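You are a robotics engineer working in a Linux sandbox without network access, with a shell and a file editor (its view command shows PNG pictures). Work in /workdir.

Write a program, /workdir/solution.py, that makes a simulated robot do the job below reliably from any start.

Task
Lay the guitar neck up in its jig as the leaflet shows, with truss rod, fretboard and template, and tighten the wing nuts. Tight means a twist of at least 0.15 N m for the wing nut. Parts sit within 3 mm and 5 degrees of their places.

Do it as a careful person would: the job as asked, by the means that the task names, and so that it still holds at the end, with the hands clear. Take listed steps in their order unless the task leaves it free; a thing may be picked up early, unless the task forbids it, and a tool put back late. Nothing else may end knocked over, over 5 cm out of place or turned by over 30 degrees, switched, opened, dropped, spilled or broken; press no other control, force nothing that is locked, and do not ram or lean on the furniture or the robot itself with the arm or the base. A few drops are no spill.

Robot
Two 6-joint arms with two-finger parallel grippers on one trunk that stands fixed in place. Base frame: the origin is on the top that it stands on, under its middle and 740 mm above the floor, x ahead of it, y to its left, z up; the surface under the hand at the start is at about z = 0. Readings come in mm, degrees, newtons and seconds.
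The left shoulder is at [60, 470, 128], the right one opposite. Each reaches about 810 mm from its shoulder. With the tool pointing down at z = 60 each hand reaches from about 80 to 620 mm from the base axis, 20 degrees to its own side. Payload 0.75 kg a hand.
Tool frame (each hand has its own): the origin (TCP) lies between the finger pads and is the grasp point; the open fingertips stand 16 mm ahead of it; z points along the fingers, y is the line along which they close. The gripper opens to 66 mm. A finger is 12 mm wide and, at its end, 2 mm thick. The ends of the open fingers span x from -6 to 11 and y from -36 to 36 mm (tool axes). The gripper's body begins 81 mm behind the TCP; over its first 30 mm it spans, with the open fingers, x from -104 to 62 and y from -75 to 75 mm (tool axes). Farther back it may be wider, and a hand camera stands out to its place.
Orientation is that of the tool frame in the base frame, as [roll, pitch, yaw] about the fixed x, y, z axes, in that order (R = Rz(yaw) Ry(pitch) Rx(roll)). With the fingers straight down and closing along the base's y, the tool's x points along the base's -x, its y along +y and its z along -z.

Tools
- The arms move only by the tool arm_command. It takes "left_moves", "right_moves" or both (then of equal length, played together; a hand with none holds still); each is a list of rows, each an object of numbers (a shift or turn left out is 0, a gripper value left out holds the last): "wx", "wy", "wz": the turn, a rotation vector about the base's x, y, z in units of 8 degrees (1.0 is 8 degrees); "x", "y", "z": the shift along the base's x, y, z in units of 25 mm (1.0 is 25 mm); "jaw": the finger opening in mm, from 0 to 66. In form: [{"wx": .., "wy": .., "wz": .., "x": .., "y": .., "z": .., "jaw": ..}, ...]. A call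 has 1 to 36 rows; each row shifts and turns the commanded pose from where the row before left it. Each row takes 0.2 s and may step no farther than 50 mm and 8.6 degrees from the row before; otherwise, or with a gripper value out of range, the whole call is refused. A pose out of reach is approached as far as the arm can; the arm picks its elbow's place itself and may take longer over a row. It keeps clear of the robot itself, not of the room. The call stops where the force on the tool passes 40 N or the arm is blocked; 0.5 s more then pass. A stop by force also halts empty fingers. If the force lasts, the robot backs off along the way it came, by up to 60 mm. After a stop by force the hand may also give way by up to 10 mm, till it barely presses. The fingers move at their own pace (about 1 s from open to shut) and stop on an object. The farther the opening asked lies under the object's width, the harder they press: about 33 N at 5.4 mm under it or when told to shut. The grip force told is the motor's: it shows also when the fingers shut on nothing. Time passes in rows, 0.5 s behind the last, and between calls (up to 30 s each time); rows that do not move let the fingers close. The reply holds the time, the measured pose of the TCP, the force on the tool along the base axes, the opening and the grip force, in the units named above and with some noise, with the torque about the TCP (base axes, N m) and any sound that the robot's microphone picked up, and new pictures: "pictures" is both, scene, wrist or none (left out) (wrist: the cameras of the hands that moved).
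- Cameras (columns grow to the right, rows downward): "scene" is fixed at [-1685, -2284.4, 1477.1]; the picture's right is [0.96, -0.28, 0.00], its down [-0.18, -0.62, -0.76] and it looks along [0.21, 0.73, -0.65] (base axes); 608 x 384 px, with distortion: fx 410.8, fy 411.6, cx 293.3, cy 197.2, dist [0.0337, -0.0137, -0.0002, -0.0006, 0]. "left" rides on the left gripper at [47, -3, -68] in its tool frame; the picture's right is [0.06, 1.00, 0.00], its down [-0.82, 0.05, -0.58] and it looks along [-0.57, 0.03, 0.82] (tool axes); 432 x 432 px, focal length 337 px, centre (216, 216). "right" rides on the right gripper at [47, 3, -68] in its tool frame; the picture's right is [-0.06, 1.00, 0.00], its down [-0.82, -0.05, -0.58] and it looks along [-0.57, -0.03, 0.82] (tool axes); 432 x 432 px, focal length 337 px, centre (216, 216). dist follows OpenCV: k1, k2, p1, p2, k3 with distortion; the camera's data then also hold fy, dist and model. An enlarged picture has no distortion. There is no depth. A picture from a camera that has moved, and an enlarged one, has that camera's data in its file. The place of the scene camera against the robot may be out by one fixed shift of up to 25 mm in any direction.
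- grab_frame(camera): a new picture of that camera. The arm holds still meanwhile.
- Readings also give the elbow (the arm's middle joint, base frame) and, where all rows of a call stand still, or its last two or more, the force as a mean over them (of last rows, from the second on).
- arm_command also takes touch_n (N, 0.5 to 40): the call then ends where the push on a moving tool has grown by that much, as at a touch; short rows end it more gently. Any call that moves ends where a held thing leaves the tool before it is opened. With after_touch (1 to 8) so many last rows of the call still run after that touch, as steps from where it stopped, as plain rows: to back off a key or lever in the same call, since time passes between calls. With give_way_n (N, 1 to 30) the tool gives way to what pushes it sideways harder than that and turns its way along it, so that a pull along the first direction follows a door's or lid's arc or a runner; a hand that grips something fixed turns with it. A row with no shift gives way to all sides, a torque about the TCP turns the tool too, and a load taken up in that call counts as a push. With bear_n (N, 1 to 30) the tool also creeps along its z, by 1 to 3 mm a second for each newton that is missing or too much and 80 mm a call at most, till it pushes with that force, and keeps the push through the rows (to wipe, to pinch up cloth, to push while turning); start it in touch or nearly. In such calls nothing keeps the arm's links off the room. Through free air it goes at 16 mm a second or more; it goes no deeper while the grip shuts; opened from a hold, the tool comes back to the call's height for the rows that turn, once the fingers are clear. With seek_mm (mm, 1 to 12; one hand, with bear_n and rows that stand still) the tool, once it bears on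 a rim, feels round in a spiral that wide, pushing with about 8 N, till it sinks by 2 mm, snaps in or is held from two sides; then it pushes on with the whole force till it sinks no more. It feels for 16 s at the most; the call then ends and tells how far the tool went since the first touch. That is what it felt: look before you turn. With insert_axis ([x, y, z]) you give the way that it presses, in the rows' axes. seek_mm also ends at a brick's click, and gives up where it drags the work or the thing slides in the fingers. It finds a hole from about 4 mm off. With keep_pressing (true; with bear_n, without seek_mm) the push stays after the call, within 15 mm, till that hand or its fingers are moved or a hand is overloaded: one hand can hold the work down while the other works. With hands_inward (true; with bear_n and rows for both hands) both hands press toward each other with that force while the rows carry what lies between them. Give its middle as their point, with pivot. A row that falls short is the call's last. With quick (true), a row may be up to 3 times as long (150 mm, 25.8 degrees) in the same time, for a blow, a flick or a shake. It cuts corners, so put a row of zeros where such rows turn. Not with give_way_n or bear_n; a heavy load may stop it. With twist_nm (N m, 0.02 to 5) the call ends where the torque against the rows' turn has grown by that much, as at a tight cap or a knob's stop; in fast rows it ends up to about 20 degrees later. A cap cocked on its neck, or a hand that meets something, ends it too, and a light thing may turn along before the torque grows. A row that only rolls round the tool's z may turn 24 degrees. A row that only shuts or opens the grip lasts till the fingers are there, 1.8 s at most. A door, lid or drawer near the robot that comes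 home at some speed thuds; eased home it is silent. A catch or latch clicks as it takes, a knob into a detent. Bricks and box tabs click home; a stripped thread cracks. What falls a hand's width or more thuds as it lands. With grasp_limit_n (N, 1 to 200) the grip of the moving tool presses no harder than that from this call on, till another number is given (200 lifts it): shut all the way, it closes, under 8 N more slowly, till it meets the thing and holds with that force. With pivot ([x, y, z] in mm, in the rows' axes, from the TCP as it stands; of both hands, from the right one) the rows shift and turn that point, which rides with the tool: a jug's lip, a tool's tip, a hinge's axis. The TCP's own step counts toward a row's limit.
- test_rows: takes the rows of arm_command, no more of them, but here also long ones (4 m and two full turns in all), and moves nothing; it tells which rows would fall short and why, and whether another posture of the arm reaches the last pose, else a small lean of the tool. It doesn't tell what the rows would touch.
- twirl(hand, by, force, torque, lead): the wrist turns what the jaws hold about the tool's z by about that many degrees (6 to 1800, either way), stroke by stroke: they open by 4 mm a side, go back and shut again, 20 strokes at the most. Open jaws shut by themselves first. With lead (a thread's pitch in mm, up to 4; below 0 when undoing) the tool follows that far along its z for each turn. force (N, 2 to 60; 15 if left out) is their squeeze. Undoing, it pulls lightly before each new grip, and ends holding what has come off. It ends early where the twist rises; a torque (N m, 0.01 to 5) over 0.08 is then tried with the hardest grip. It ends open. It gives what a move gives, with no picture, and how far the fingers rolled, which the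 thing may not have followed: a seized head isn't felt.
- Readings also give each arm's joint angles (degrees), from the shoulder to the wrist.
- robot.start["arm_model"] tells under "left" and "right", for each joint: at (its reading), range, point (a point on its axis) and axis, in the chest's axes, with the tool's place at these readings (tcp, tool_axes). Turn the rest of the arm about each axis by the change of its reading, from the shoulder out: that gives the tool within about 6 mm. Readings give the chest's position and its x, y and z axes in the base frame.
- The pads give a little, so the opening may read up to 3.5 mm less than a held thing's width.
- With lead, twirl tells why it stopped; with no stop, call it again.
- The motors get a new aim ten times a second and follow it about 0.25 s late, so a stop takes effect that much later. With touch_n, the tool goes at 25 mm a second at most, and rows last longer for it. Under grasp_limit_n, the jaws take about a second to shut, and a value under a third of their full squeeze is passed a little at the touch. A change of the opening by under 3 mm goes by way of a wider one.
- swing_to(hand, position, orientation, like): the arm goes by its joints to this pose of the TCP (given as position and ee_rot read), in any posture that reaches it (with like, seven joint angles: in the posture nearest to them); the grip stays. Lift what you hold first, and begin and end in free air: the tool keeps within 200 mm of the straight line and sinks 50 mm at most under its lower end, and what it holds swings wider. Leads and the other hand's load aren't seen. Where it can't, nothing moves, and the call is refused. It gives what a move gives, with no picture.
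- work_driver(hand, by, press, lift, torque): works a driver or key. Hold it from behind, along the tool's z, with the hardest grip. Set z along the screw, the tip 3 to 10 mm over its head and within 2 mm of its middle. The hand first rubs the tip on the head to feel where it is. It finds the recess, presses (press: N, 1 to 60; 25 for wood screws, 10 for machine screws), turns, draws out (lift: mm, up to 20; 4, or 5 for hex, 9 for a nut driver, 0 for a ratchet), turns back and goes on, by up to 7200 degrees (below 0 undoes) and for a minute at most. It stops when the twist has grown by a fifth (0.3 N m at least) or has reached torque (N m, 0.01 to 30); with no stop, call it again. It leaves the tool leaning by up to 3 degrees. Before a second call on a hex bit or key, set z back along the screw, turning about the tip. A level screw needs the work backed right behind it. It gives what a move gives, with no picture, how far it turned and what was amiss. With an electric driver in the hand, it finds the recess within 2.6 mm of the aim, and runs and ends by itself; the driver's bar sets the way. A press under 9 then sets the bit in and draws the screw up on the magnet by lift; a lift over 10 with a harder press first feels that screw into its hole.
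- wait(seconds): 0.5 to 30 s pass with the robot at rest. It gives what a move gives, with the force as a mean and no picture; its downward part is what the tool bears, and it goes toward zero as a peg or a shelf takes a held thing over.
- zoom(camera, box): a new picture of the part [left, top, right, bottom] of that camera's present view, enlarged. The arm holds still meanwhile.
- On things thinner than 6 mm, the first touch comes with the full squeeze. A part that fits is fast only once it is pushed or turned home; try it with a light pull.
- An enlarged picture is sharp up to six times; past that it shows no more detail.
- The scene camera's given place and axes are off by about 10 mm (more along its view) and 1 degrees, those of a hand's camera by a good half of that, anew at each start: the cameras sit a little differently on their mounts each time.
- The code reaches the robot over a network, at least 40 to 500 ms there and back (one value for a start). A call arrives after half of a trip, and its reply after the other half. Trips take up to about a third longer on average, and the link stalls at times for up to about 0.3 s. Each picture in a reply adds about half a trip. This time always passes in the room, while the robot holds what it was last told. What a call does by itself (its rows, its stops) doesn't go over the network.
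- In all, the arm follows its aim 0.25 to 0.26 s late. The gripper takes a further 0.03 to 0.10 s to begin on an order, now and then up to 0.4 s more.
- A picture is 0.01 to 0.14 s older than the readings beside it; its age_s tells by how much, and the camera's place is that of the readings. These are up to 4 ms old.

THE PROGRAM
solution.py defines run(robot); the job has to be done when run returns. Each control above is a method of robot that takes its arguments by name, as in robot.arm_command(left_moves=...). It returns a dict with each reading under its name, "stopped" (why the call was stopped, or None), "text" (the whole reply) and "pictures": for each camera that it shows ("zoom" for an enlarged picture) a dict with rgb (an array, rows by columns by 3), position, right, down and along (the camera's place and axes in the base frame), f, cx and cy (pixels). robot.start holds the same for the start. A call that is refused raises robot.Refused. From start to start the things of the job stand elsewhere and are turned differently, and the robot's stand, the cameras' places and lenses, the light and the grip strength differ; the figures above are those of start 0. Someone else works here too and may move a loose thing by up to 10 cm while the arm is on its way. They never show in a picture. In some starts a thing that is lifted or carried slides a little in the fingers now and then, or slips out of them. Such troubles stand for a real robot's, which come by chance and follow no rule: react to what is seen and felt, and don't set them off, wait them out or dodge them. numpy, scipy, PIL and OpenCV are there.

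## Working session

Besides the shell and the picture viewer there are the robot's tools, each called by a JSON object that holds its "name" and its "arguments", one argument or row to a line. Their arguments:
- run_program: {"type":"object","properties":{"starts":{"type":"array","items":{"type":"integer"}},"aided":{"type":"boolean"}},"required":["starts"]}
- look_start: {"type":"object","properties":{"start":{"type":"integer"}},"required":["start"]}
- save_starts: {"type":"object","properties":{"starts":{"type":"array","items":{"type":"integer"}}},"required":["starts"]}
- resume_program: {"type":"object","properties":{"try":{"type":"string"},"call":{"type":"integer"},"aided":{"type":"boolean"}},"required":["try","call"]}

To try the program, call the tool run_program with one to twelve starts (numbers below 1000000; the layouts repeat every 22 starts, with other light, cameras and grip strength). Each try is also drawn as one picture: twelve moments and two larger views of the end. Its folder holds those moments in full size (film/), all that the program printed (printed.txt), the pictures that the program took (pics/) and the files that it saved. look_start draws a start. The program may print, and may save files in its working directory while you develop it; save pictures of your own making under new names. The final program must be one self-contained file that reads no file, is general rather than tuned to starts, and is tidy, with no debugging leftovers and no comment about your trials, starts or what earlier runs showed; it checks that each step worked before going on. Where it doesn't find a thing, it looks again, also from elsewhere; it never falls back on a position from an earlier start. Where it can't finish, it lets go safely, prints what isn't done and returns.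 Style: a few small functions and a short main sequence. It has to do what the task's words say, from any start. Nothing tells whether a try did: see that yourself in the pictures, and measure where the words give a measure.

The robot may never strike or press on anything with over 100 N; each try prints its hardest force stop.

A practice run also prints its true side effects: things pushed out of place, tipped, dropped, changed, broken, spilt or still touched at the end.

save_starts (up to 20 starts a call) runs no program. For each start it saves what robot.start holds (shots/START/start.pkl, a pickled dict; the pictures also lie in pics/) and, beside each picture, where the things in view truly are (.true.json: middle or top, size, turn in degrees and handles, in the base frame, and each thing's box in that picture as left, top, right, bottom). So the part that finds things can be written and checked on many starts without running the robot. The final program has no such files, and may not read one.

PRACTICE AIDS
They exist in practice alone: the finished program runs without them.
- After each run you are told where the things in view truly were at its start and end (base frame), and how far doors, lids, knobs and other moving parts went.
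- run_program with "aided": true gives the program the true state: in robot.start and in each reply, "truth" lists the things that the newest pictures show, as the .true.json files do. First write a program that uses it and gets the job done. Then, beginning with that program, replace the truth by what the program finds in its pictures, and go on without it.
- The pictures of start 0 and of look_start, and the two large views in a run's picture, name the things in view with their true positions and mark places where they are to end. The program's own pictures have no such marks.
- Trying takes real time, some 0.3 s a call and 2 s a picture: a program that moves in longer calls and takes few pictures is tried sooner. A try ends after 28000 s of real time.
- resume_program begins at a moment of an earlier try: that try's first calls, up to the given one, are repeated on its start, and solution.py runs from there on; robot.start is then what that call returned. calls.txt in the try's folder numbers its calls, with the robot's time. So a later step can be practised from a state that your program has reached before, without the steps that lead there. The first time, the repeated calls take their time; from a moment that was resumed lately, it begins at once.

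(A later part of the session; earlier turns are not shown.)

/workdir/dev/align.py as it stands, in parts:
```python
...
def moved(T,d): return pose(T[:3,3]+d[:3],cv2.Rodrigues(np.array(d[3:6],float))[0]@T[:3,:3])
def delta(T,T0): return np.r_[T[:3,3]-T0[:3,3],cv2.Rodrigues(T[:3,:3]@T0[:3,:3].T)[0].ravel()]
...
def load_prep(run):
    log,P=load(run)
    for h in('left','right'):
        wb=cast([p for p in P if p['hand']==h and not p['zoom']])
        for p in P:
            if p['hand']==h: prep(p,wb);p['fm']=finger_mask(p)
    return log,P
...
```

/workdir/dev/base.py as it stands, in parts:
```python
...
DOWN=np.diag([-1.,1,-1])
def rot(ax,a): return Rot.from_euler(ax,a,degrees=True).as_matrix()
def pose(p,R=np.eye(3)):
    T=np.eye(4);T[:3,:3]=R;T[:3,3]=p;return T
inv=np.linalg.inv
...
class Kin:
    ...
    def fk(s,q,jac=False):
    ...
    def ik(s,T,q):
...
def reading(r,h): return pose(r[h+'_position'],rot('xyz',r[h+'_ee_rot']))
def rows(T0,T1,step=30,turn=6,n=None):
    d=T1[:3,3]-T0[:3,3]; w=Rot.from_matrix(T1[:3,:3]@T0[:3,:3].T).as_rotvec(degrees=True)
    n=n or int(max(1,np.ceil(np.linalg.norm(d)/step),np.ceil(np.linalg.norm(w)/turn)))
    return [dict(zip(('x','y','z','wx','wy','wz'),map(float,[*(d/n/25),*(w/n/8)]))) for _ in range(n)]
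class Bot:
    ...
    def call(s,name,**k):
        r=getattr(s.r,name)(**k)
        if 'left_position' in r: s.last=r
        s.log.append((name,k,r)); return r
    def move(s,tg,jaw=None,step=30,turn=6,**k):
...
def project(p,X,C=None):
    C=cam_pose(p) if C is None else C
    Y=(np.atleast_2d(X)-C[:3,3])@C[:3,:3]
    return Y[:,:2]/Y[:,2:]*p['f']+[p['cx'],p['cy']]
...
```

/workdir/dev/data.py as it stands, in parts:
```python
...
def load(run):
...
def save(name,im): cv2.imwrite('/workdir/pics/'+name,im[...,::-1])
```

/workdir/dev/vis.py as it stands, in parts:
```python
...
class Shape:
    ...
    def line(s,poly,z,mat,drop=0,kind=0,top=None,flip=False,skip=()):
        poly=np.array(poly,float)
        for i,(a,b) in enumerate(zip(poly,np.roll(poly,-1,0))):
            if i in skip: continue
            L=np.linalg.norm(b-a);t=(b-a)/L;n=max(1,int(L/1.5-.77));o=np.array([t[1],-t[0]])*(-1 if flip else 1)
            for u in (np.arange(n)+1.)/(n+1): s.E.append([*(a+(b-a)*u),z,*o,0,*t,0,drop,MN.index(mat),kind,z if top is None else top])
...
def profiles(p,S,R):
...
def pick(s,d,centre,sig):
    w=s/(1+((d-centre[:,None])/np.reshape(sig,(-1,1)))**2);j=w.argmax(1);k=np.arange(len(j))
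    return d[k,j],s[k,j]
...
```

View /workdir/pics/a.png

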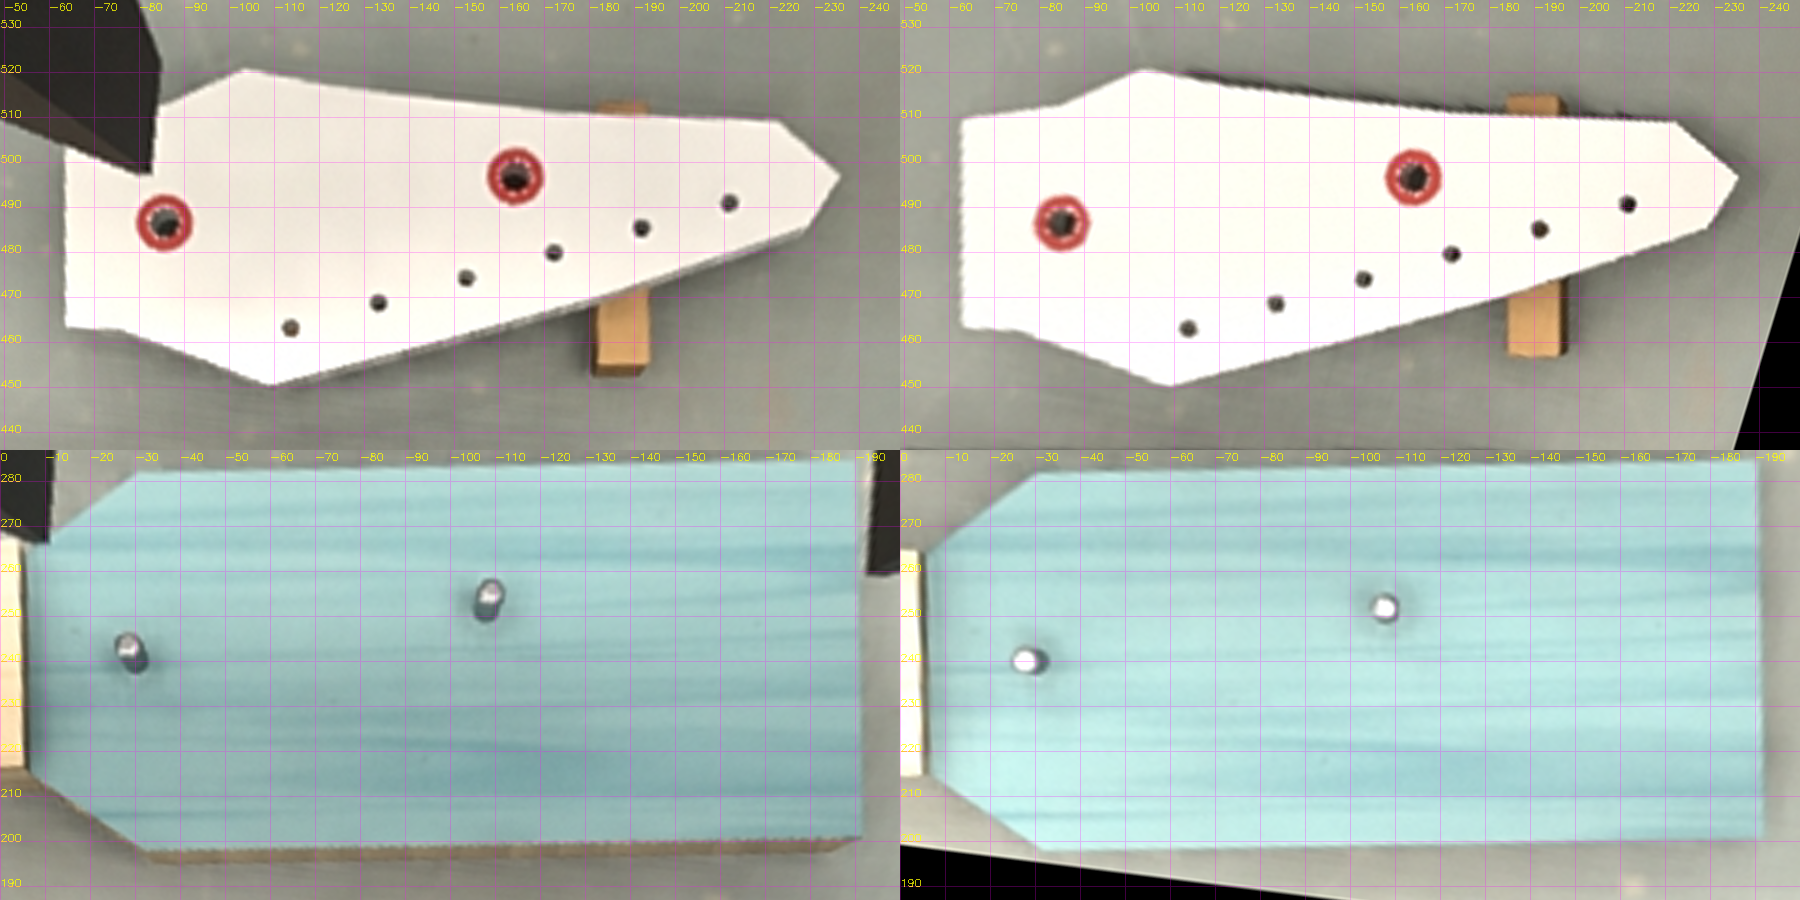

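```bash
cd /workdir/dev; cat > t6.py <<'E'
from align import *
log,P=load_prep('006_start22')
ims=[]
for p in [P[1]]+[p for p in P if p['i']>=52 and p['hand']=='left'][:3]:
    M=inv(reading(p['r'],'left'))@p['C'];print(p['r']['left_width'],M[:3,3])
    m=np.uint8(p['rgb'].max(-1)<75);m=cv2.morphologyEx(m,cv2.MORPH_OPEN,np.ones((3,3),np.uint8))
    for c in cv2.findContours(m,cv2.RETR_EXTERNAL,cv2.CHAIN_APPROX_NONE)[0]:
        if cv2.contourArea(c)>5000: print('  ',cv2.approxPolyDP(c,1.6,True)[:,0].tolist()[:14])
    ims.append(np.uint8(255*(p['rgb']/255)**.5))
for h in('left','right'):
    Ms=np.array([delta(inv(reading(p['r'],h))@p['C'],np.eye(4)) for p in P if p['hand']==h and not p['zoom']]);print(Ms.mean(0),Ms.std(0)*[1,1,1,57,57,57])
save('a.png',np.hstack(ims))
E
python3 t6.py
```

```text
65.9 [ 45.72  -2.59 -67.8 ]
   [[338, 150], [328, 183], [341, 219], [341, 225], [314, 224], [311, 227], [341, 228], [344, 230], [411, 431], [431, 431], [431, 270], [421, 258], [423, 257], [431, 263]]
   [[78, 134], [0, 147], [0, 351], [79, 179], [85, 170]]
39.6 [ 45.69  -2.85 -67.85]
   [[288, 147], [282, 184], [303, 277], [271, 275], [267, 282], [304, 284], [306, 286], [340, 431], [431, 431], [431, 360], [408, 326], [410, 325], [423, 341], [431, 347]]
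   [[130, 137], [122, 137], [0, 168], [0, 431], [43, 431], [66, 363], [77, 355], [72, 351], [75, 337], [101, 269], [260, 281], [259, 276], [102, 264], [106, 248]]
20.2 [ 45.59  -2.85 -67.85]
   [[0, 190], [0, 355], [8, 354], [0, 365], [0, 431], [103, 431], [129, 328], [146, 273], [261, 282], [284, 431], [410, 431], [402, 407], [404, 405], [415, 406]]
6.1 [ 45.69  -2.75 -67.85]
   [[0, 211], [0, 233], [28, 237], [0, 236], [0, 431], [144, 431], [177, 275], [227, 278], [230, 280], [245, 431], [431, 431], [431, 246], [376, 216], [238, 148]]
[ 46.18  -2.76 -67.85  -0.49  -0.46   1.46] [0.58 0.56 0.19 0.05 0.06 0.03]
[ 46.86   3.18 -69.66  -0.47  -0.5    1.57] [0.22 0.36 0.11 0.06 0.05 0.02]
```

View /workdir/pics/a.png

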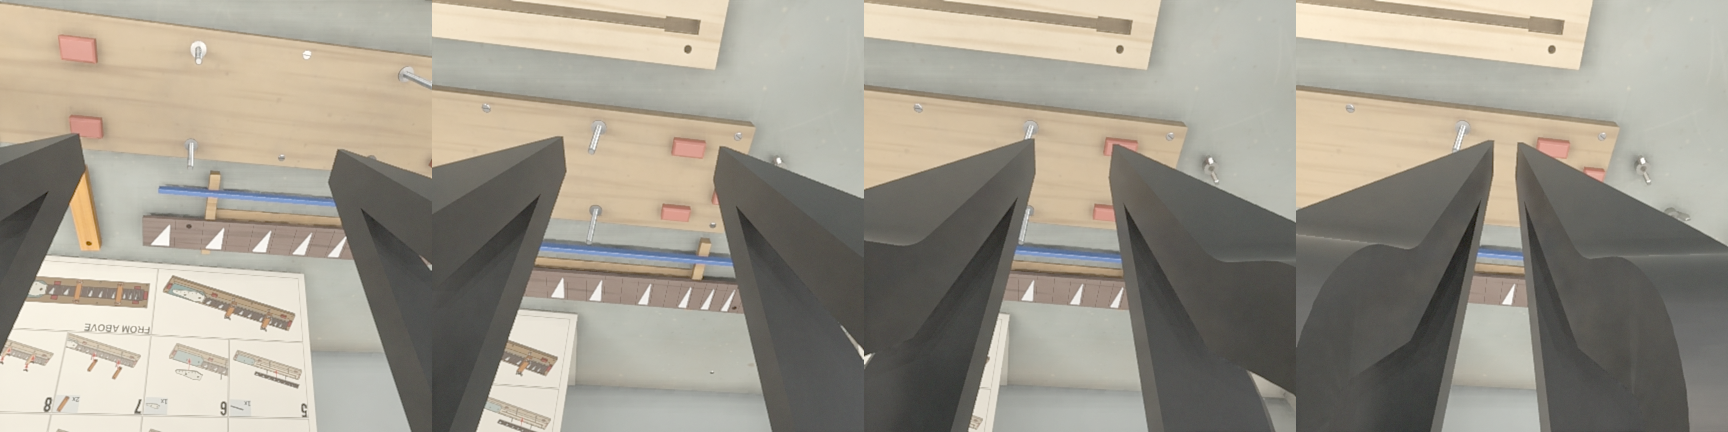

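```bash
cd /workdir/dev; cat > t7.py <<'E'
from align import *
from scipy.optimize import least_squares
data=pickle.load(open('cams.pkl','rb'))
def nominal(h):
    sg=1 if h=='left' else -1
    return pose([47,-3*sg,-68],rot('xyz',[-35.07,0,90-3.41*sg]))
def mv(T,x): return moved(T,np.r_[x[:3],np.radians(x[3:6])])
sets=[]
for run in sorted({d['run'] for d in data}):
  log=pickle.load(open(f'/workdir/runs/{run}/log.pkl','rb'))
  for h in('left','right'):
    kin=Kin(log[0][2],h);ds=[d for d in data if d['run']==run and d['hand']==h and d['n']>250]
    Q={i:np.array(r[h+'_joint angles'])[J] for i,(n,k,r) in enumerate(log) if 'left_position' in r}
    for d in ds:
        d['q']=q=Q[d['i']];T,Jq,Pj=kin.fk(q,True);d['Tr']=Tr=reading(d['r'],h);d['fix']=inv(T)@Tr;ax=Jq[3:].T
        tau=lambda X,j:np.cross(X-Pj[j],[0,0,-1])@ax[j]/300
        com=Tr[:3,3]-Tr[:3,2]*110;el=Pj[2];wr=Pj[4]
        d['tau']=np.array([0,tau(com,1)+.5*tau(wr,1)+.9*tau(el,1),tau(com,2)+.5*tau(wr,2),tau(com,3),tau(com,4),0])
        prev=[Q[i] for i in Q if i<d['i']];d['sg']=np.tanh((q-prev[-1])/1.) if prev else np.zeros(6)
        d['W']=np.linalg.cholesky(inv(inv(d['H'])+np.diag([.2**2]*3+[.001**2]*3))).T
    sets.append((run,h,kin,ds))
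for mode in('tool','cam'):
 for use in('','s','sb','sbg'):
  E=[]
  for run,h,kin,ds in sets:
    pri=np.r_[[3]*6,[5]*3,[.6]*3,[1 if 's' in use else .001]*6,[.3 if 'b' in use else .001]*6,[.5 if 'g' in use else .001]*6]
    def err(x):
        return np.array([delta(d['C'],kin.fk(d['q']+x[:6]+x[12:18]*d['tau']+x[18:24]*d['sg']+x[24:30]*(d['q']-kin.q0)/60)@d['fix']@mv(nominal(h) if mode=='tool' else inv(d['Tr'])@d['C0'],x[6:12])) for d in ds])
    r=least_squares(lambda z:np.r_[np.concatenate([d['W']@e for d,e in zip(ds,err(z*pri))]),z],np.zeros(30),max_nfev=6);x=r.x*pri;e=err(x)
    if h=='left':E.append(e)
    if use=='sb' and mode=='tool': print(run,h,x[:24])
  e=np.vstack(E);print(mode,use,e[:,:3].std(0),np.degrees(e[:,3:].std(0)))
E
python3 t7.py
```

```text
tool  [0.74 1.15 1.09] [0.18 0.15 0.07]
tool s [0.81 1.11 0.9 ] [0.19 0.18 0.07]
006_start0 left [ 0.18  0.98 -3.8  -0.87  1.62  3.54 -3.8  -1.74  7.33 -0.27 -0.55 -0.12  0.   -0.17  1.94  1.55 -1.03 -0.   -0.01  0.05 -0.02  0.05 -0.06 -0.06]
006_start0 right [-0.03  1.56 -0.68 -0.85  2.24  3.27  3.64 -0.43 -5.77  0.56 -0.15  0.15  0.   -0.25 -0.39 -0.18 -0.39  0.   -0.09  0.02  0.14  0.01  0.02 -0.06]
006_start22 left [ 0.2   0.99 -3.   -0.86  1.58  3.1  -5.02  2.58  4.23  0.16 -0.44 -0.32  0.   -0.17  1.41  1.75 -1.08  0.    0.02  0.05 -0.    0.07 -0.06 -0.02]
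006_start22 right [-0.02  1.84 -0.97 -0.93  2.48  3.73  1.79 -1.89 -1.68  0.46  0.15  0.17  0.   -0.32 -0.4   0.16 -0.35 -0.   -0.07  0.15  0.34  0.02  0.14 -0.01]
006_start44 left [ 0.17  0.92 -3.36 -0.87  1.59  3.1   7.1   1.08 -3.   -0.56 -0.21 -0.31 -0.   -0.15  1.68  2.13 -0.87 -0.    0.02  0.04 -0.03  0.07 -0.07 -0.02]
006_start44 right [-0.05  1.46 -0.53 -0.84  2.18  3.59 -3.34 -3.58 -7.19  0.42  0.19  0.15  0.   -0.23 -0.44 -0.23 -0.5  -0.   -0.09  0.03  0.12 -0.01 -0.   -0.06]
006_start66 left [ 0.33  0.71 -3.8  -0.87  1.5   2.91  3.96 -7.9  -4.43 -0.48 -0.17 -0.1   0.   -0.1   2.08  0.92 -1.75  0.    0.01  0.04 -0.02  0.01 -0.09 -0.06]
006_start66 right [-0.01  1.6  -0.06 -0.9   2.01  3.74  1.59  7.86 -2.68 -0.14  0.39  0.03  0.   -0.31 -0.6  -0.39 -0.92  0.   -0.07  0.    0.11 -0.01 -0.01 -0.01]
tool sb [0.85 1.05 0.86] [0.17 0.19 0.06]
tool sbg [0.86 0.85 0.85] [0.17 0.21 0.13]
cam  [0.77 1.06 1.03] [0.18 0.15 0.07]
cam s [0.83 1.03 0.88] [0.18 0.17 0.07]
cam sb [0.86 0.98 0.83] [0.17 0.18 0.05]
cam sbg [0.85 0.85 0.82] [0.17 0.19 0.11]
```

```bash
cd /workdir/dev; cat > t8.py <<'E'
from align import *
from scipy.optimize import least_squares
def nominal(h):
    sg=1 if h=='left' else -1
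    return pose([47,-3*sg,-68],rot('xyz',[-35.07,0,90-3.41*sg]))
def mv(T,x): return moved(T,np.r_[x[:3],np.radians(x[3:6])])
def lines(g,w):
    A2,N,A,B,B2,Fr=np.array([g[0],g[1],16]),np.array([g[2],g[3],-20]),np.array([g[4],g[5],16]),np.array([g[6],g[7],g[8]]),np.array([g[9],g[10],10]),np.array([g[11],g[12],-30])
    out=[]
    for s in(1,-1):
        f=lambda X:(X+[0,w/2,0])*[1,s,1]
        out+=[(f(A2),f(N),s,(.06,.9)),(f(B),f(A),s,(.15,.85)),(f(Fr),f(B2),s,(.02,.98))]
    return out
def pts(g,w,n=(24,8,30)):
    return [(a+(b-a)*np.linspace(*r,n[k%3])[:,None],b-a,s) for k,(a,b,s,r) in enumerate(lines(g,w))]
groups=[]
for run in['006_start0','006_start22','006_start44','006_start66']+[f'005_start{i}' for i in range(1,11)]:
    log,P=load_prep(run)
    for h in('left','right'):
        ps=[p for p in P if p['hand']==h and not p['zoom']];ps=ps[:4]+[p for p in ps if 52<=p['i']<=54]
        groups.append((run,h,ps))
g=np.array([6,2.5,14,22,6,.4,-6,.4,16,-7,.6,-14,2.]);X=np.zeros((len(groups),6))
for it,R in enumerate((36,30,20,12,6,4,3)):
    obs=[]
    for gi,(run,h,ps) in enumerate(groups):
        C=mv(nominal(h),X[gi])
        for p in ps:
            w=p['r'][h+'_width']
            for k,(Pn,t,s) in enumerate(pts(g,w)):
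                uv=project(p,Pn,C);tt=project(p,Pn+t*.001,C)-uv;tt/=np.linalg.norm(tt,axis=1)[:,None];n=tt[:,::-1]*[1,-1]*(-s)
                if k%3==0: n*=-np.sign(n[:,1:]) 
                else: n*=-s*np.sign(n[:,:1])
                ok=(uv>4).all(1)&(uv<428).all(1)
                if not ok.any(): continue
                S=dict(uv=uv,n=n,mat=np.full(len(uv),MN.index('black')),dark=np.zeros(len(uv),bool))
                sc,d=profiles(p,S,R);m,wt=pick(sc,d,np.zeros(len(uv)),R/2);wt=wt*ok
                obs.append((gi,p,w,k,uv+n*m[:,None],n,wt/(1+(m/(R/2.5))**2)))
    def res(gg,Xs,sel=None):
        out=[];cache={}
        for gi,p,w,k,uv,n,wt in obs:
            if (gi,w) not in cache: cache[gi,w]=(pts(gg,w),mv(nominal(groups[gi][1]),Xs[gi]))
            L,C=cache[gi,w];Y=(L[k][0]-C[:3,3])@C[:3,:3]
            out.append(((Y[:,:2]/Y[:,2:]*p['f']+216-uv)*n).sum(1)*np.sqrt(wt))
        return np.concatenate(out)
    gid=np.concatenate([[o[0]]*len(o[6]) for o in obs]);r0=res(g,X)
    Jg=np.array([(res(g+np.eye(13)[j]*1e-3,X)-r0)*1e3 for j in range(13)]).T
    Jx=np.array([(res(g,X+np.eye(6)[j]*1e-3)-r0)*1e3 for j in range(6)]).T
    Jf=np.zeros((len(r0),13+6*len(groups)));Jf[:,:13]=Jg
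    for j in range(6): Jf[np.arange(len(r0)),13+6*gid+j]=Jx[:,j]
    pri=np.r_[[5]*13,np.tile([5,5,5,.5,.5,.5],len(groups))];x0=np.r_[np.zeros(13),X.ravel()]
    pri[[4,6,8]]=.3;x0[[4,6,8]]=g[[4,6,8]]-[6,-6,16]
    if it<2: pri[:13]*=.2
    dx=np.linalg.solve(Jf.T@Jf*.5+np.diag(pri**-2.),-Jf.T@r0*.5-x0/pri**2);g+=dx[:13];X+=dx[13:].reshape(-1,6)
    print(R,np.sqrt((r0**2).sum()/sum(o[6].sum() for o in obs)).round(2),g)
print('mean',X.mean(0),'sd',X.std(0))
for (run,h,ps),x in list(zip(groups,X))[:8]: print(run,h,x)
E
python3 t8.py
```

```text
36 10.99 [  7.94   4.04  14.81  20.08   6.    -1.19  -6.     1.05  15.93  -4.68   1.02 -18.88   4.19]
30 4.29 [  7.82   3.73  15.14  19.01   6.    -1.37  -6.     1.22  15.84  -4.35   0.96 -19.25   4.75]
20 1.65 [  7.73   2.52  15.08  17.9    5.96  -0.84  -5.97   0.89  13.43  -3.31   0.49 -18.19   4.6 ]
12 1.01 [  8.46   1.86  15.54  18.     5.42  -0.5   -5.47   0.81  13.53  -2.84   0.42 -17.53   4.54]
6 0.63 [  8.69   1.63  15.77  17.81   5.52  -0.65  -5.56   0.87  14.04  -2.98   0.45 -17.64   4.56]
4 0.46 [  8.73   1.64  15.82  17.78   5.73  -0.75  -5.74   0.88  14.55  -3.25   0.5  -17.86   4.59]
3 0.36 [  8.71   1.75  15.8   17.85   5.87  -0.76  -5.88   0.85  15.08  -3.46   0.54 -18.05   4.63]
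mean [ 0.11  0.58 -0.77  0.15  0.01  0.23] sd [4.07 3.84 5.78 0.51 0.38 1.05]
006_start0 left [-2.92 -1.78  6.26 -0.22 -0.47 -0.33]
006_start0 right [ 4.73 -0.52 -6.11  0.67 -0.16 -0.36]
006_start22 left [-3.94  2.71  3.35  0.21 -0.46 -0.11]
006_start22 right [ 2.38 -1.74 -2.25  0.59  0.16  0.07]
006_start44 left [ 8.4   1.45 -4.34 -0.49 -0.18 -0.09]
006_start44 right [-2.11 -3.38 -7.27  0.53  0.13 -0.01]
006_start66 left [ 6.3  -7.83 -5.29 -0.46 -0.2   0.45]
006_start66 right [ 2.56  7.91 -1.96 -0.02  0.36 -0.07]
```

```bash
cd /workdir/dev; sed -i 's/np.array(\[g\[9\],g\[10\],10\]),np.array(\[g\[11\]/np.array([g[6],g[7],g[8]]),np.array([g[11]/; s/52<=p\[.i.\]<=54/p["i"]==52/; s/pri\[\[4,6,8\]\]=.3;x0\[\[4,6,8\]\]=g\[\[4,6,8\]\]-\[6,-6,16\]/pri[[5,8]]=.1;x0[[5,8]]=g[[5,8]]-[.45,16]/; s/(36,30,20,12,6,4,3)/(36,30,30,20,20,12,6,4,3,3,3)/' t8.py; python3 t8.py | tail -11
```

```text
3 0.22 [  8.15   3.21  15.47  18.51  -2.82   0.45  -2.29   0.15  16.03  -7.     0.6  -18.65   4.61]
3 0.21 [  8.26   3.15  15.55  18.48  -2.87   0.45  -2.42   0.2   16.02  -7.     0.6  -18.8    4.67]
mean [ 0.    0.58 -0.31  0.19 -0.    0.37] sd [4.14 4.25 7.62 0.54 0.3  1.16]
006_start0 left [-3.39 -1.8   7.48 -0.22 -0.46 -0.33]
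006_start0 right [ 4.18 -0.45 -5.02  0.69 -0.05 -0.33]
006_start22 left [-4.5   2.71  4.41  0.21 -0.37 -0.1 ]
006_start22 right [ 1.88 -1.62 -1.1   0.64  0.23  0.12]
006_start44 left [ 7.82  1.31 -3.21 -0.53 -0.04 -0.14]
006_start44 right [-2.47 -5.5  -4.82  0.12  0.22 -1.31]
006_start66 left [ 5.77 -7.72 -4.2  -0.39 -0.1   0.5 ]
006_start66 right [ 2.08  7.88 -0.79 -0.06  0.41 -0.08]
```

```bash
cd /workdir/dev; sed -i 's/^g=np.array(\[6,2.5.*;X=/g=np.array([8.2,3.1,15.5,18.5,8.2,.4,-2.5,.2,16,-7,.6,-18.8,4.6]);X=/; s/if it<2: pri\[:13\]\*=.2/if it<6: pri[:13]*=.002/; s/pri\[\[5,8\]\]=.1;x0\[\[5,8\]\]=g\[\[5,8\]\]-\[.45,16\]/pri[8]=.1;x0[8]=g[8]-16/; s/(36,30,30,20,20,12,6,4,3,3,3)/(44,40,30,20,12,8,6,4,3,3,3)/' t8.py; python3 t8.py | tail -13
```

```text
4 0.31 [  8.24   3.1   15.9   17.47   7.92   0.04  -1.17  -0.04  15.98  -7.     0.6  -17.87   4.6 ]
3 0.21 [  8.46   2.49  15.9   17.48   7.78   0.05  -1.18  -0.03  15.99  -7.     0.6  -17.85   4.59]
3 0.17 [  8.55   2.25  15.9   17.49   7.69   0.05  -1.2   -0.02  15.99  -7.     0.6  -17.85   4.6 ]
3 0.16 [  8.58   2.18  15.9   17.5    7.6    0.05  -1.2   -0.02  15.99  -7.     0.6  -17.86   4.6 ]
mean [ 0.    0.49 -1.08  0.09 -0.01  0.14] sd [4.23 3.59 5.69 0.46 0.3  0.59]
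006_start0 left [-2.87 -1.82  5.87 -0.23 -0.43 -0.34]
006_start0 right [ 4.75 -0.37 -6.59  0.73 -0.07 -0.31]
006_start22 left [-3.98  2.61  2.85  0.16 -0.35 -0.14]
006_start22 right [ 2.43 -1.62 -2.72  0.64  0.23  0.11]
006_start44 left [ 8.38  1.3  -4.83 -0.56 -0.05 -0.13]
006_start44 right [-1.98 -3.27 -7.64  0.58  0.12  0.01]
006_start66 left [ 6.3  -7.87 -5.8  -0.46 -0.1   0.45]
006_start66 right [ 2.61  8.04 -2.35  0.02  0.41 -0.04]
```

```bash
cd /workdir; cat >> dev/base.py <<'E'
def moved(T,d): return pose(T[:3,3]+d[:3],cv2.Rodrigues(np.array(d[3:6],float))[0]@T[:3,:3])
def delta(T,T0): return np.r_[T[:3,3]-T0[:3,3],cv2.Rodrigues(T[:3,:3]@T0[:3,:3].T)[0].ravel()]
def deg(d): return np.r_[d[:3],np.degrees(d[3:])]
def row(d,**k): return dict(zip(('x','y','z','wx','wy','wz'),map(float,[*(np.array(d[:3])/25),*(np.array(d[3:])/8)])),**k)
E
cat > dev/e3.py <<'E'
def run(robot):
    b=Bot(robot);h='left'
    T0=pose([370,200,120],rot('z',90)@DOWN)
    b.move({h:T0})
    def show(tag,r): print(tag,'t',r['time'],deg(delta(reading(r,h),T0)),'F',r[h+'_wrist_force'],r[h+'_moment'],r['stopped'] or '')
    show('arrive',b.last)
    for i in range(2): show('zero',b.call('arm_command',left_moves=[row([0]*6)]))
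    show('wait',b.call('wait',seconds=3))
    for ax,st in((0,1),(1,1),(2,1),(5,.25),(3,.25)):
        c=0
        for sg in [1]*5+[-1]*10+[1]*5:
            d=np.zeros(6);d[ax]=sg*st;c+=sg*st
            r=b.call('arm_command',left_moves=[row(d)]); show(f'ax{ax} cmd {c:5.2f}',r)
    b.save()
E
cat dev/base.py dev/e3.py > solution.py
```

```text
(no output)
```

{"name": "run_program", "arguments": {
  "starts": [2]
}}

```text
start 2: the program ran to its end; ended at 99 s after 104 calls; force stops 0; side effects: none; picture: runs/007_start2/film.png
truly, at the start (base frame, mm): routed neck blank middle [227.0, -75.0, 13.0], turned -87.0 degrees; truss rod middle [459.0, 142.0, 17.0], turned -90.0 degrees; locating pin middle [388.0, -433.0, 22.0], turned 91.0 degrees; drilled fretboard middle [522.0, 142.0, 15.0], turned -90.0 degrees; peghead template middle [495.0, -343.0, 15.0], turned -87.0 degrees; clamp bar middle [514.0, -152.0, 8.0], turned -87.0 degrees; clamp bar middle [553.0, -213.0, 8.0], turned 102.0 degrees; fretboard rest middle [497.0, 142.0, 6.0], turned -90.0 degrees; pin block middle [366.0, -433.0, 9.0], turned -89.0 degrees; leaflet middle [698.0, 73.0, 133.0], turned -89.0 degrees; upper cross brace middle [368.0, 505.0, 8.0], turned 0.0 degrees
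truly, at the end (base frame, mm): routed neck blank middle [227.0, -75.0, 13.0], turned -87.0 degrees; truss rod middle [459.0, 142.0, 17.0], turned -90.0 degrees; locating pin middle [388.0, -433.0, 22.0], turned 91.0 degrees; drilled fretboard middle [522.0, 142.0, 15.0], turned -90.0 degrees; peghead template middle [495.0, -343.0, 15.0], turned -87.0 degrees; clamp bar middle [514.0, -152.0, 8.0], turned -87.0 degrees; clamp bar middle [553.0, -213.0, 8.0], turned 102.0 degrees; fretboard rest middle [497.0, 142.0, 6.0], turned -90.0 degrees; upper cross brace middle [368.0, 505.0, 8.0], turned 0.0 degrees; leaflet middle [698.0, 73.0, 133.0], turned -89.0 degrees; pin block middle [366.0, -433.0, 9.0], turned -89.0 degrees
[1.1, -2.1, 0.0] [0.03, 0.07, 0.06] 
ax5 cmd -1.25 t 76.7 [-2.1   1.7   0.1   1.7  -0.11 -0.9 ] F [1.4, -1.2, 0.3] [0.04, 0.09, 0.07] 
ax5 cmd -1.00 t 77.6 [-2.1   1.8   0.1   1.7  -0.11 -0.9 ] F [1.0, -0.7, -0.1] [-0.03, 0.07, 0.05] 
ax5 cmd -0.75 t 78.5 [-2.8   2.3   0.2   1.9   0.09 -0.9 ] F [-3.3, 1.6, -0.5] [-0.05, -0.1, 0.01] 
ax5 cmd -0.50 t 79.5 [-2.7   2.3   0.3   1.9   0.09 -0.9 ] F [-2.4, 2.2, -0.7] [-0.02, -0.1, 0.02] 
ax5 cmd -0.25 t 80.3 [-2.4   2.1   0.3   1.8  -0.01 -0.5 ] F [1.9, -0.6, -0.6] [0.03, 0.08, -0.03] 
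ax5 cmd  0.00 t 81.2 [-2.3  2.   0.3  1.8 -0.1 -0.2] F [1.7, -2.0, 1.3] [0.02, 0.11, -0.03] 
ax3 cmd  0.25 t 82.1 [-2.2  2.   0.4  1.8 -0.1 -0.2] F [0.5, -1.6, 0.3] [-0.01, 0.1, -0.04] 
ax3 cmd  0.50 t 83.0 [-2.8  3.5  0.4  2.3  0.1 -0.2] F [-4.0, 4.2, -2.9] [-0.1, -0.02, -0.04] 
ax3 cmd  0.75 t 83.9 [-2.7  3.4  0.5  2.3  0.1 -0.2] F [-2.9, 3.6, -1.3] [-0.09, -0.04, -0.04] 
ax3 cmd  1.00 t 84.8 [-2.6  3.3  0.6  2.3  0.1 -0.2] F [-4.1, 3.5, -2.5] [-0.1, -0.02, -0.03] 
ax3 cmd  1.25 t 85.7 [-2.6  4.4  1.1  2.7  0.2 -0.2] F [-4.4, 5.6, -2.1] [-0.09, -0.05, -0.06] 
ax3 cmd  1.00 t 86.6 [-2.5  4.3  1.2  2.7  0.1 -0.2] F [-3.7, 4.2, -1.2] [-0.1, -0.02, -0.04] 
ax3 cmd  0.75 t 87.5 [-2.1  4.   1.3  2.6 -0.  -0.2] F [-2.0, 2.1, -0.8] [0.03, 0.08, -0.02] 
ax3 cmd  0.50 t 88.4 [-1.1  2.2  1.   2.1 -0.2 -0.1] F [1.0, -0.4, 0.2] [0.11, 0.0, 0.01] 
ax3 cmd  0.25 t 89.3 [-1.2  2.2  1.   2.1 -0.2 -0.1] F [1.1, -0.5, 0.6] [0.08, 0.06, -0.03] 
ax3 cmd  0.00 t 90.2 [-0.8  0.6  0.8  1.7 -0.3 -0. ] F [5.1, -3.8, 0.7] [0.1, 0.05, -0.02] 
ax3 cmd -0.25 t 91.0 [-1.9 -0.3  0.4  1.4 -0.1 -0.1] F [3.9, -4.4, 0.8] [0.07, 0.02, 0.08] 
ax3 cmd -0.50 t 91.9 [-2.1 -0.3  0.2  1.3 -0.1 -0.1] F [3.2, -3.3, 2.4] [0.09, 0.03, 0.06] 
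ax3 cmd -0.75 t 92.8 [-2.1 -0.2  0.2  1.3 -0.  -0.1] F [2.0, -3.1, 0.6] [0.02, -0.05, 0.01] 
ax3 cmd -1.00 t 93.7 [-1.7 -0.3 -0.8  1.  -0.1 -0.2] F [4.9, -4.9, 0.6] [0.1, 0.05, 0.05] 
ax3 cmd -1.25 t 94.6 [-1.3 -0.5 -1.3  0.8 -0.1 -0.3] F [5.4, -5.4, 0.9] [0.09, 0.03, 0.05] 
ax3 cmd -1.00 t 95.5 [-1.2 -0.5 -1.8  0.7 -0.1 -0.3] F [5.2, -5.6, 0.1] [0.05, 0.03, 0.03] 
ax3 cmd -0.75 t 96.3 [-2.3  0.4 -1.8  1.   0.2 -0.2] F [2.2, -2.1, -1.0] [-0.04, -0.1, -0.06] 
ax3 cmd -0.50 t 97.3 [-2.2  0.7 -1.7  1.   0.2 -0.2] F [0.5, -0.4, -2.1] [-0.1, -0.02, 0.06] 
ax3 cmd -0.25 t 98.2 [-2.   2.5 -1.5  1.6  0.1 -0.3] F [-0.6, 0.5, -1.0] [-0.06, 0.02, -0.08] 
ax3 cmd  0.00 t 99.1 [-1.9  2.5 -1.3  1.6 -0.  -0.3] F [-0.7, 1.7, -1.5] [-0.08, -0.05, -0.03]
```

```bash
cd /workdir; head -66 runs/007_start2/printed.txt | cut -c1-100 | sed 's/ t [0-9.]*//; s/\] \[.*//'
```

```text
arrive [-1.8  -1.8   1.9   1.5  -0.01 -0.7 ] F [2.3, -4.0, 1.6
zero [-1.8  -1.6   1.6   1.5  -0.01 -0.6 ] F [3.0, -3.3, 1.5
zero [-1.9  -1.5   1.5   1.6  -0.01 -0.6 ] F [3.1, -4.2, 1.1
wait [-2.   -1.2   1.2   1.6  -0.01 -0.5 ] F [2.0, -2.2, 0.3
ax0 cmd  1.00 [-1.8  -0.8   1.2   1.6  -0.01 -0.5 ] F [1.7, -0.7, 0.8
ax0 cmd  2.00 [-1.    0.    1.    1.6  -0.01 -0.4 ] F [-0.7, -1.1, 0.1
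ax0 cmd  3.00 [-1.    0.    1.    1.6  -0.01 -0.4 ] F [-1.1, 0.8, -0.8
ax0 cmd  4.00 [-0.2  1.1  1.2  1.6 -0.  -0.2] F [-2.6, 2.5, -0.4
ax0 cmd  5.00 [ 0.3  1.6  1.2  1.6 -0.  -0.1] F [-5.1, 4.8, -2.3
ax0 cmd  4.00 [ 0.4  1.6  1.3  1.6 -0.  -0.1] F [-4.8, 2.4, -1.5
ax0 cmd  3.00 [ 0.5  1.5  1.4  1.6 -0.  -0.1] F [-0.7, 1.3, -0.2
ax0 cmd  2.00 [ 0.5  1.5  1.4  1.6 -0.  -0.1] F [1.7, -0.4, 1.2
ax0 cmd  1.00 [ 0.5  1.5  1.3  1.6 -0.  -0.1] F [2.7, -2.1, 1.0
ax0 cmd  0.00 [-0.1  1.9  0.6  1.7  0.1 -0.1] F [4.4, -3.1, 1.4
ax0 cmd -1.00 [-0.3  2.   0.5  1.7  0.1  0. ] F [4.9, -3.5, 1.2
ax0 cmd -2.00 [-1.   2.7 -0.9  1.8  0.2  0. ] F [6.1, -3.8, -0.3
ax0 cmd -3.00 [-2.7  2.1 -1.8  1.9  0.3  0. ] F [5.9, -4.9, -0.4
ax0 cmd -4.00 [-2.8  2.2 -1.8  1.9  0.3  0. ] F [5.9, -5.1, -0.3
ax0 cmd -5.00 [-4.1  1.8 -2.2  1.9  0.3  0. ] F [5.8, -5.0, 0.0
ax0 cmd -4.00 [-4.2  1.8 -2.2  1.9  0.3  0. ] F [4.8, -3.9, 0.0
ax0 cmd -3.00 [-4.3  1.9 -2.2  1.9  0.3  0. ] F [4.3, -2.6, -0.5
ax0 cmd -2.00 [-4.3  1.9 -2.2  1.9  0.3  0. ] F [0.8, -0.9, -1.1
ax0 cmd -1.00 [-4.3  1.9 -2.1  1.9  0.3  0. ] F [-1.8, 0.9, -0.7
ax0 cmd  0.00 [-4.3  1.9 -1.9  1.9  0.3 -0.1] F [-2.1, 1.5, -1.4
ax1 cmd  1.00 [-4.1  1.9 -1.7  1.9  0.3 -0.1] F [-2.5, 1.1, -2.2
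ax1 cmd  2.00 [-4.1  1.7 -1.7  1.9  0.3 -0.2] F [-0.5, -0.9, -1.1
ax1 cmd  3.00 [-3.3  2.6 -1.3  1.9  0.3 -0.2] F [0.8, -2.0, 0.0
ax1 cmd  4.00 [-2.9  3.1 -1.3  1.9  0.3 -0.2] F [2.5, -2.9, -0.6
ax1 cmd  5.00 [-2.2  3.7 -1.3  1.8  0.2 -0.2] F [3.9, -4.5, 0.8
ax1 cmd  4.00 [-2.3  3.8 -1.5  1.8  0.2 -0.1] F [2.6, -3.6, -1.0
ax1 cmd  3.00 [-2.4  4.  -1.4  1.8  0.2 -0.1] F [0.9, -0.6, -1.5
ax1 cmd  2.00 [-2.4  4.  -1.3  1.9  0.3 -0.1] F [0.8, -0.2, -1.5
ax1 cmd  1.00 [-2.5  4.1 -1.2  1.9  0.3 -0.1] F [-1.1, 1.1, -2.7
ax1 cmd  0.00 [-2.4  4.  -1.1  1.9  0.3 -0.1] F [-1.6, 2.6, -1.4
ax1 cmd -1.00 [-2.4  3.9 -0.9  1.8  0.2  0. ] F [-4.0, 3.5, -2.9
ax1 cmd -2.00 [-2.6  2.8 -0.3  1.8  0.2  0. ] F [-3.9, 3.1, -2.1
ax1 cmd -3.00 [-2.5  2.6 -0.2  1.8  0.2  0. ] F [-3.2, 3.9, -2.1
ax1 cmd -4.00 [-2.3  1.5  0.9  1.7  0.   0. ] F [-5.1, 4.9, -0.8
ax1 cmd -5.00 [-2.6  0.3  1.   1.7  0.   0. ] F [-4.2, 5.2, -1.5
ax1 cmd -4.00 [-2.5  0.1  1.1  1.7  0.   0. ] F [-5.0, 4.3, -1.3
ax1 cmd -3.00 [-2.5  0.   1.2  1.6  0.   0. ] F [-1.4, 1.9, -0.2
ax1 cmd -2.00 [-2.4  0.   1.2  1.6  0.   0. ] F [-1.1, 0.3, -0.8
ax1 cmd -1.00 [-2.4  0.   1.2  1.6  0.   0. ] F [0.1, -1.2, -0.2
ax1 cmd  0.00 [-2.4  0.   1.2  1.6 -0.  -0.1] F [2.2, -3.3, 1.2
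ax2 cmd  1.00 [-2.4  0.1  1.2  1.6 -0.  -0.1] F [2.7, -2.7, 0.3
ax2 cmd  2.00 [-2.7  0.4  1.2  1.7  0.1 -0.1] F [1.6, -1.3, -1.3
ax2 cmd  3.00 [-3.3  1.2  1.3  1.9  0.2 -0.1] F [0.0, 0.3, -2.3
ax2 cmd  4.00 [-3.2  1.2  1.5  1.9  0.2 -0.1] F [-1.4, -0.2, -1.5
ax2 cmd  5.00 [-3.6   1.6   1.6   2.    0.4  -0.09] F [-2.4, 1.3, -2.9
ax2 cmd  4.00 [-3.5   1.6   1.8   2.    0.3  -0.09] F [-0.6, -0.6, -1.5
ax2 cmd  3.00 [-3.2  1.2  2.   1.9  0.3 -0.1] F [-0.4, -1.1, 0.7
ax2 cmd  2.00 [-3.   1.1  2.1  1.8  0.2 -0.1] F [1.0, -1.2, 0.0
ax2 cmd  1.00 [-2.6  0.6  2.   1.7 -0.  -0.1] F [0.7, -0.9, 0.9
ax2 cmd  0.00 [-2.1  0.2  1.9  1.5 -0.1 -0.1] F [3.0, -3.0, 0.7
ax2 cmd -1.00 [-1.3 -0.2  1.7  1.5 -0.2 -0.1] F [2.5, -2.6, 2.5
ax2 cmd -2.00 [-1.8  0.4  0.6  1.5 -0.2 -0.1] F [3.0, -3.1, 0.6
ax2 cmd -3.00 [-1.5  0.1  0.4  1.4 -0.3 -0.1] F [1.6, -2.4, 1.8
ax2 cmd -4.00 [-1.6  0.  -0.1  1.4 -0.3 -0.1] F [1.8, -2.9, 1.7
ax2 cmd -5.00 [-1.3 -0.2 -0.3  1.3 -0.4 -0.1] F [1.8, -2.1, 2.1
ax2 cmd -4.00 [-1.4  0.  -0.5  1.3 -0.4 -0.1] F [0.8, -1.2, 0.7
ax2 cmd -3.00 [-1.9  0.4 -0.8  1.5 -0.2 -0.1] F [-1.0, 0.6, -0.1
ax2 cmd -2.00 [-2.3  0.8 -0.8  1.6 -0.1 -0.1] F [-0.5, -0.5, -0.3
ax2 cmd -1.00 [-2.7  1.3 -0.6  1.7 -0.  -0.1] F [-0.9, 1.3, -1.4
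ax2 cmd  0.00 [-3.   1.6 -0.6  1.8  0.1 -0.1] F [-1.1, 0.0, -0.9
ax5 cmd  0.25 [-3.   1.7 -0.4  1.8  0.2  0.1] F [-2.1, 1.5, -1.7
ax5 cmd  0.50 [-2.9  1.7 -0.3  1.8  0.1  0.2] F [-0.4, 1.7, -1.3
```

```bash
cd /workdir/dev; cat > plot.py <<'E'
import numpy as np,cv2
COL=[(255,0,0),(0,150,0),(0,0,255),(200,120,0),(160,0,160),(0,150,150)]
def panel(series,title='',w=800,h=170,xy=False):
    im=np.full((h,w,3),255,np.uint8);S=[s if xy else (np.arange(len(s)),np.array(s)) for s in series]
    X=np.concatenate([s[0] for s in S]);Y=np.concatenate([s[1] for s in S]);x0,x1,y0,y1=X.min(),X.max()+1e-9,Y.min(),Y.max()+1e-9
    f=lambda x,y:(int(45+(x-x0)/(x1-x0)*(w-55)),int(h-14-(y-y0)/(y1-y0)*(h-24)))
    for y in np.linspace(y0,y1,5): cv2.line(im,f(x0,y),f(x1,y),(225,225,225));cv2.putText(im,f'{y:.2f}',(0,f(x0,y)[1]+3),0,.35,(0,0,0))
    for x in np.linspace(x0,x1,6): cv2.putText(im,f'{x:.1f}',(f(x,y0)[0]-20,h-2),0,.35,(0,0,0))
    for (x,y),c in zip(S,COL):
        P=[f(a,b) for a,b in zip(x,y)]
        for p in P: cv2.circle(im,p,2,c,-1)
        if not xy: cv2.polylines(im,[np.int32(P)],False,c)
    cv2.putText(im,title,(50,12),0,.45,(0,0,0));return im
def show(panels,cols=2,name='a.png'):
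    while len(panels)%cols: panels.append(np.full_like(panels[0],255))
    cv2.imwrite('/workdir/pics/'+name,np.vstack([np.hstack(panels[i:i+cols]) for i in range(0,len(panels),cols)])[...,::-1])
E
cat > t9.py <<'E'
from data import *
from plot import *
log=pickle.load(open('/workdir/runs/007_start2/log.pkl','rb'));h='left';kin=Kin(log[0][2],h);cmd=reading(log[0][2],h);QC=[];Q=[];TAU=[];QR=[]
for n,k,r in log[1:]:
    for w in k.get('left_moves',[]): cmd=moved(cmd,np.r_[np.array([w['x'],w['y'],w['z']])*25,np.radians(np.array([w['wx'],w['wy'],w['wz']])*8)])
    q=np.array(r[h+'_joint angles'])[J];QR.append(q);QC.append(kin.ik(cmd,q)[0]);Q.append(kin.ik(reading(r,h),q)[0])
    Jq=kin.fk(q,True)[1];TAU.append(Jq.T@np.r_[np.array(r[h+'_wrist_force'])/1000,r[h+'_moment']])
QC,Q,TAU,QR=map(np.array,(QC,Q,TAU,QR));ps=[]
for j in range(6):
    ps+=[panel([QC[:,j],Q[:,j],QR[:,j]],f'q{j} cmd red, ik green, read blue',1100),panel([(QC[:,j]-Q[:,j],TAU[:,j])],'tau vs err',400,xy=True)]
    print(j,np.polyfit(QC[:,j]-Q[:,j],TAU[:,j],1))
show(ps)
E
python3 t9.py
```

```text
0 [-0.66 -0.4 ]
1 [0.41 0.26]
2 [-3.58  1.3 ]
3 [0.   0.05]
4 [1.67 2.07]
5 [-0.15 -0.13]
```

View /workdir/pics/a.png

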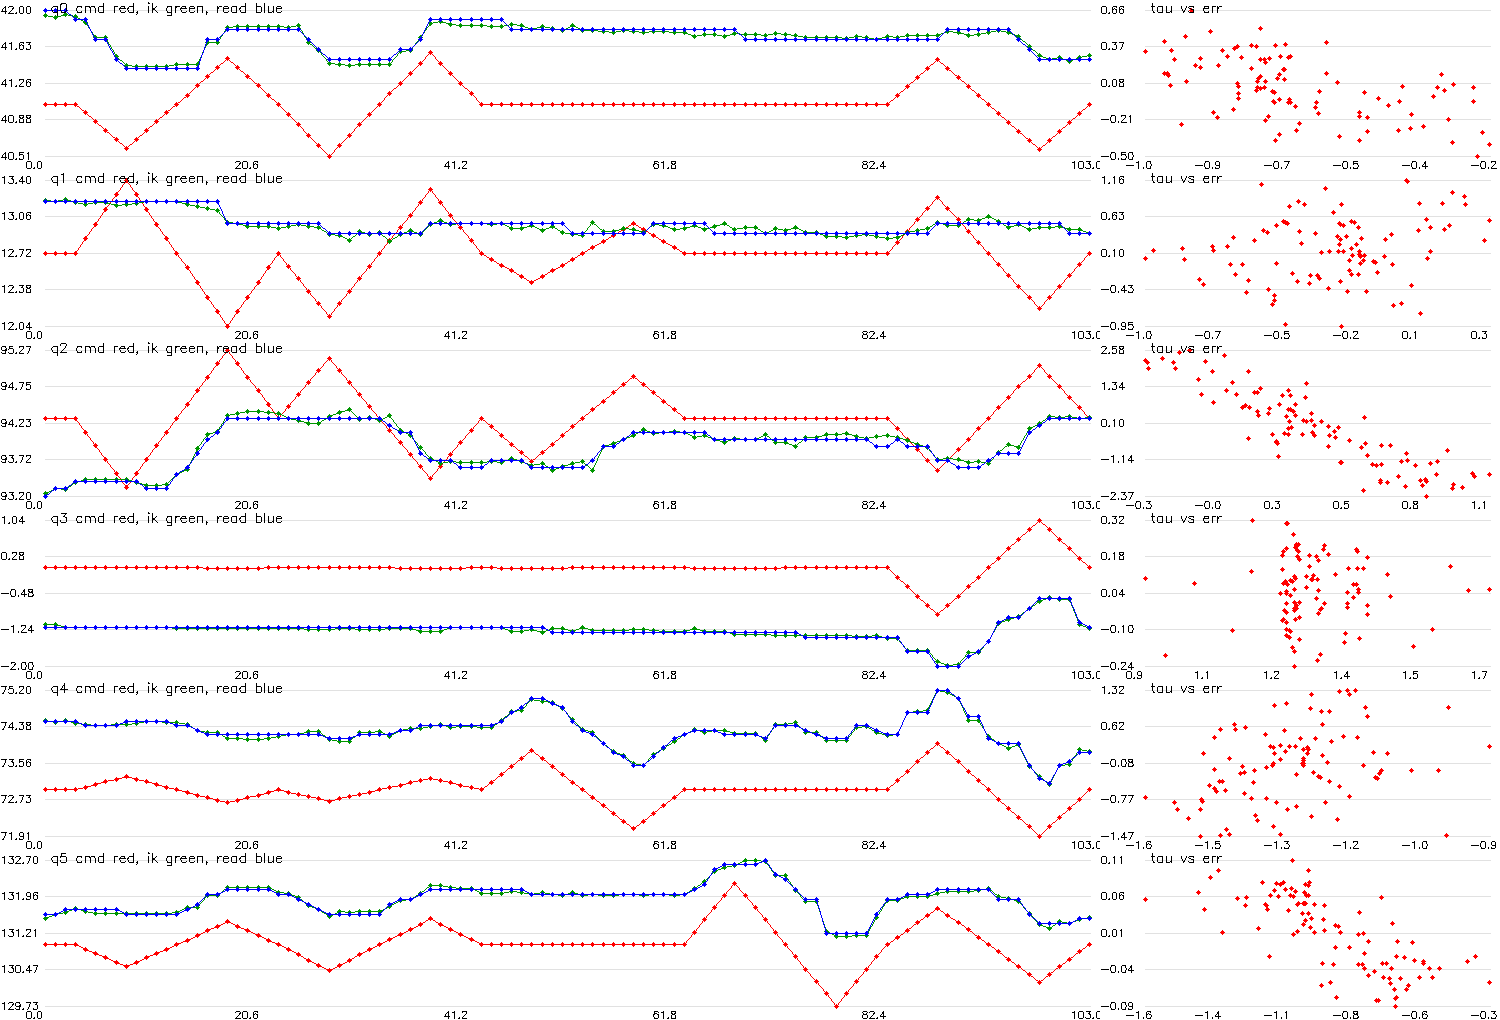

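```bash
cd /workdir; cat > dev/e4.py <<'E'
def run(robot):
    b=Bot(robot);rng=np.random.default_rng(1)
    for h,sg in(('left',1),('right',-1)):
      kin=b.kin[h];b.cmd[h]=pose(b.cmd[h][:3,3],DOWN)
      half=np.array([.25,.5,.45,.15,.12,.22]);mid=np.zeros(6)
      def Q(): return kin.ik(reading(b.last,h),np.array(b.last[h+'_joint angles'])[J])[0]
      def send(qs):
        rr=[]
        for q in qs: T=kin.fk(q);rr+=rows(b.cmd[h],T,n=1);b.cmd[h]=T
        return b.call('arm_command',**{h+'_moves':rr})
      for P,yaw in(([370,200,100],90),([330,400,100],-90),([370,40,100],0)):
        T0=pose(np.array(P)*[1,sg,1],rot('z',yaw*sg)@DOWN);b.move({h:T0})
        print(h,P,'arrive',deg(delta(reading(b.last,h),T0)),'cmd-q',kin.ik(T0,Q())[0]-Q())
        for k in range(4):
            T=moved(T0,np.r_[rng.normal(0,2,3),np.radians(rng.normal(0,.4,3))]) if k else T0
            out=[]
            for it in range(5):
                q=Q();qd=kin.ik(T,q)[0];e=qd-q;s=np.sign(e)*(abs(e)>[.02,.02,.025,.05,.05,.06])
                qc=np.where(s!=0,qd+mid+half*s,q+mid)
                send([q+mid,qc]);qn=Q();mv=(qn-q)*s
                edge=qc-qn;did=(s!=0)&(mv>.04);stuck=(s!=0)&~did
                old=mid+half*s;new=np.where(did,edge,np.where(stuck,edge+s*.03,old))
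                mid=mid+(new-old)*.7*(s!=0);half=np.clip(half+(new-old)*s*.3,.05,1)
                mid=np.where((s==0)&(abs(qn-q)>.1),qc-qn-half*np.sign(qn-q),mid)
                d=deg(delta(reading(b.last,h),T));out.append(f'{np.linalg.norm(d[:3]):.2f}/{np.linalg.norm(d[3:]):.2f}')
            print('  ',*out,'mid',mid,'half',half)
    b.save()
E
cat dev/base.py dev/e4.py > solution.py
```

```text
(no output)
```

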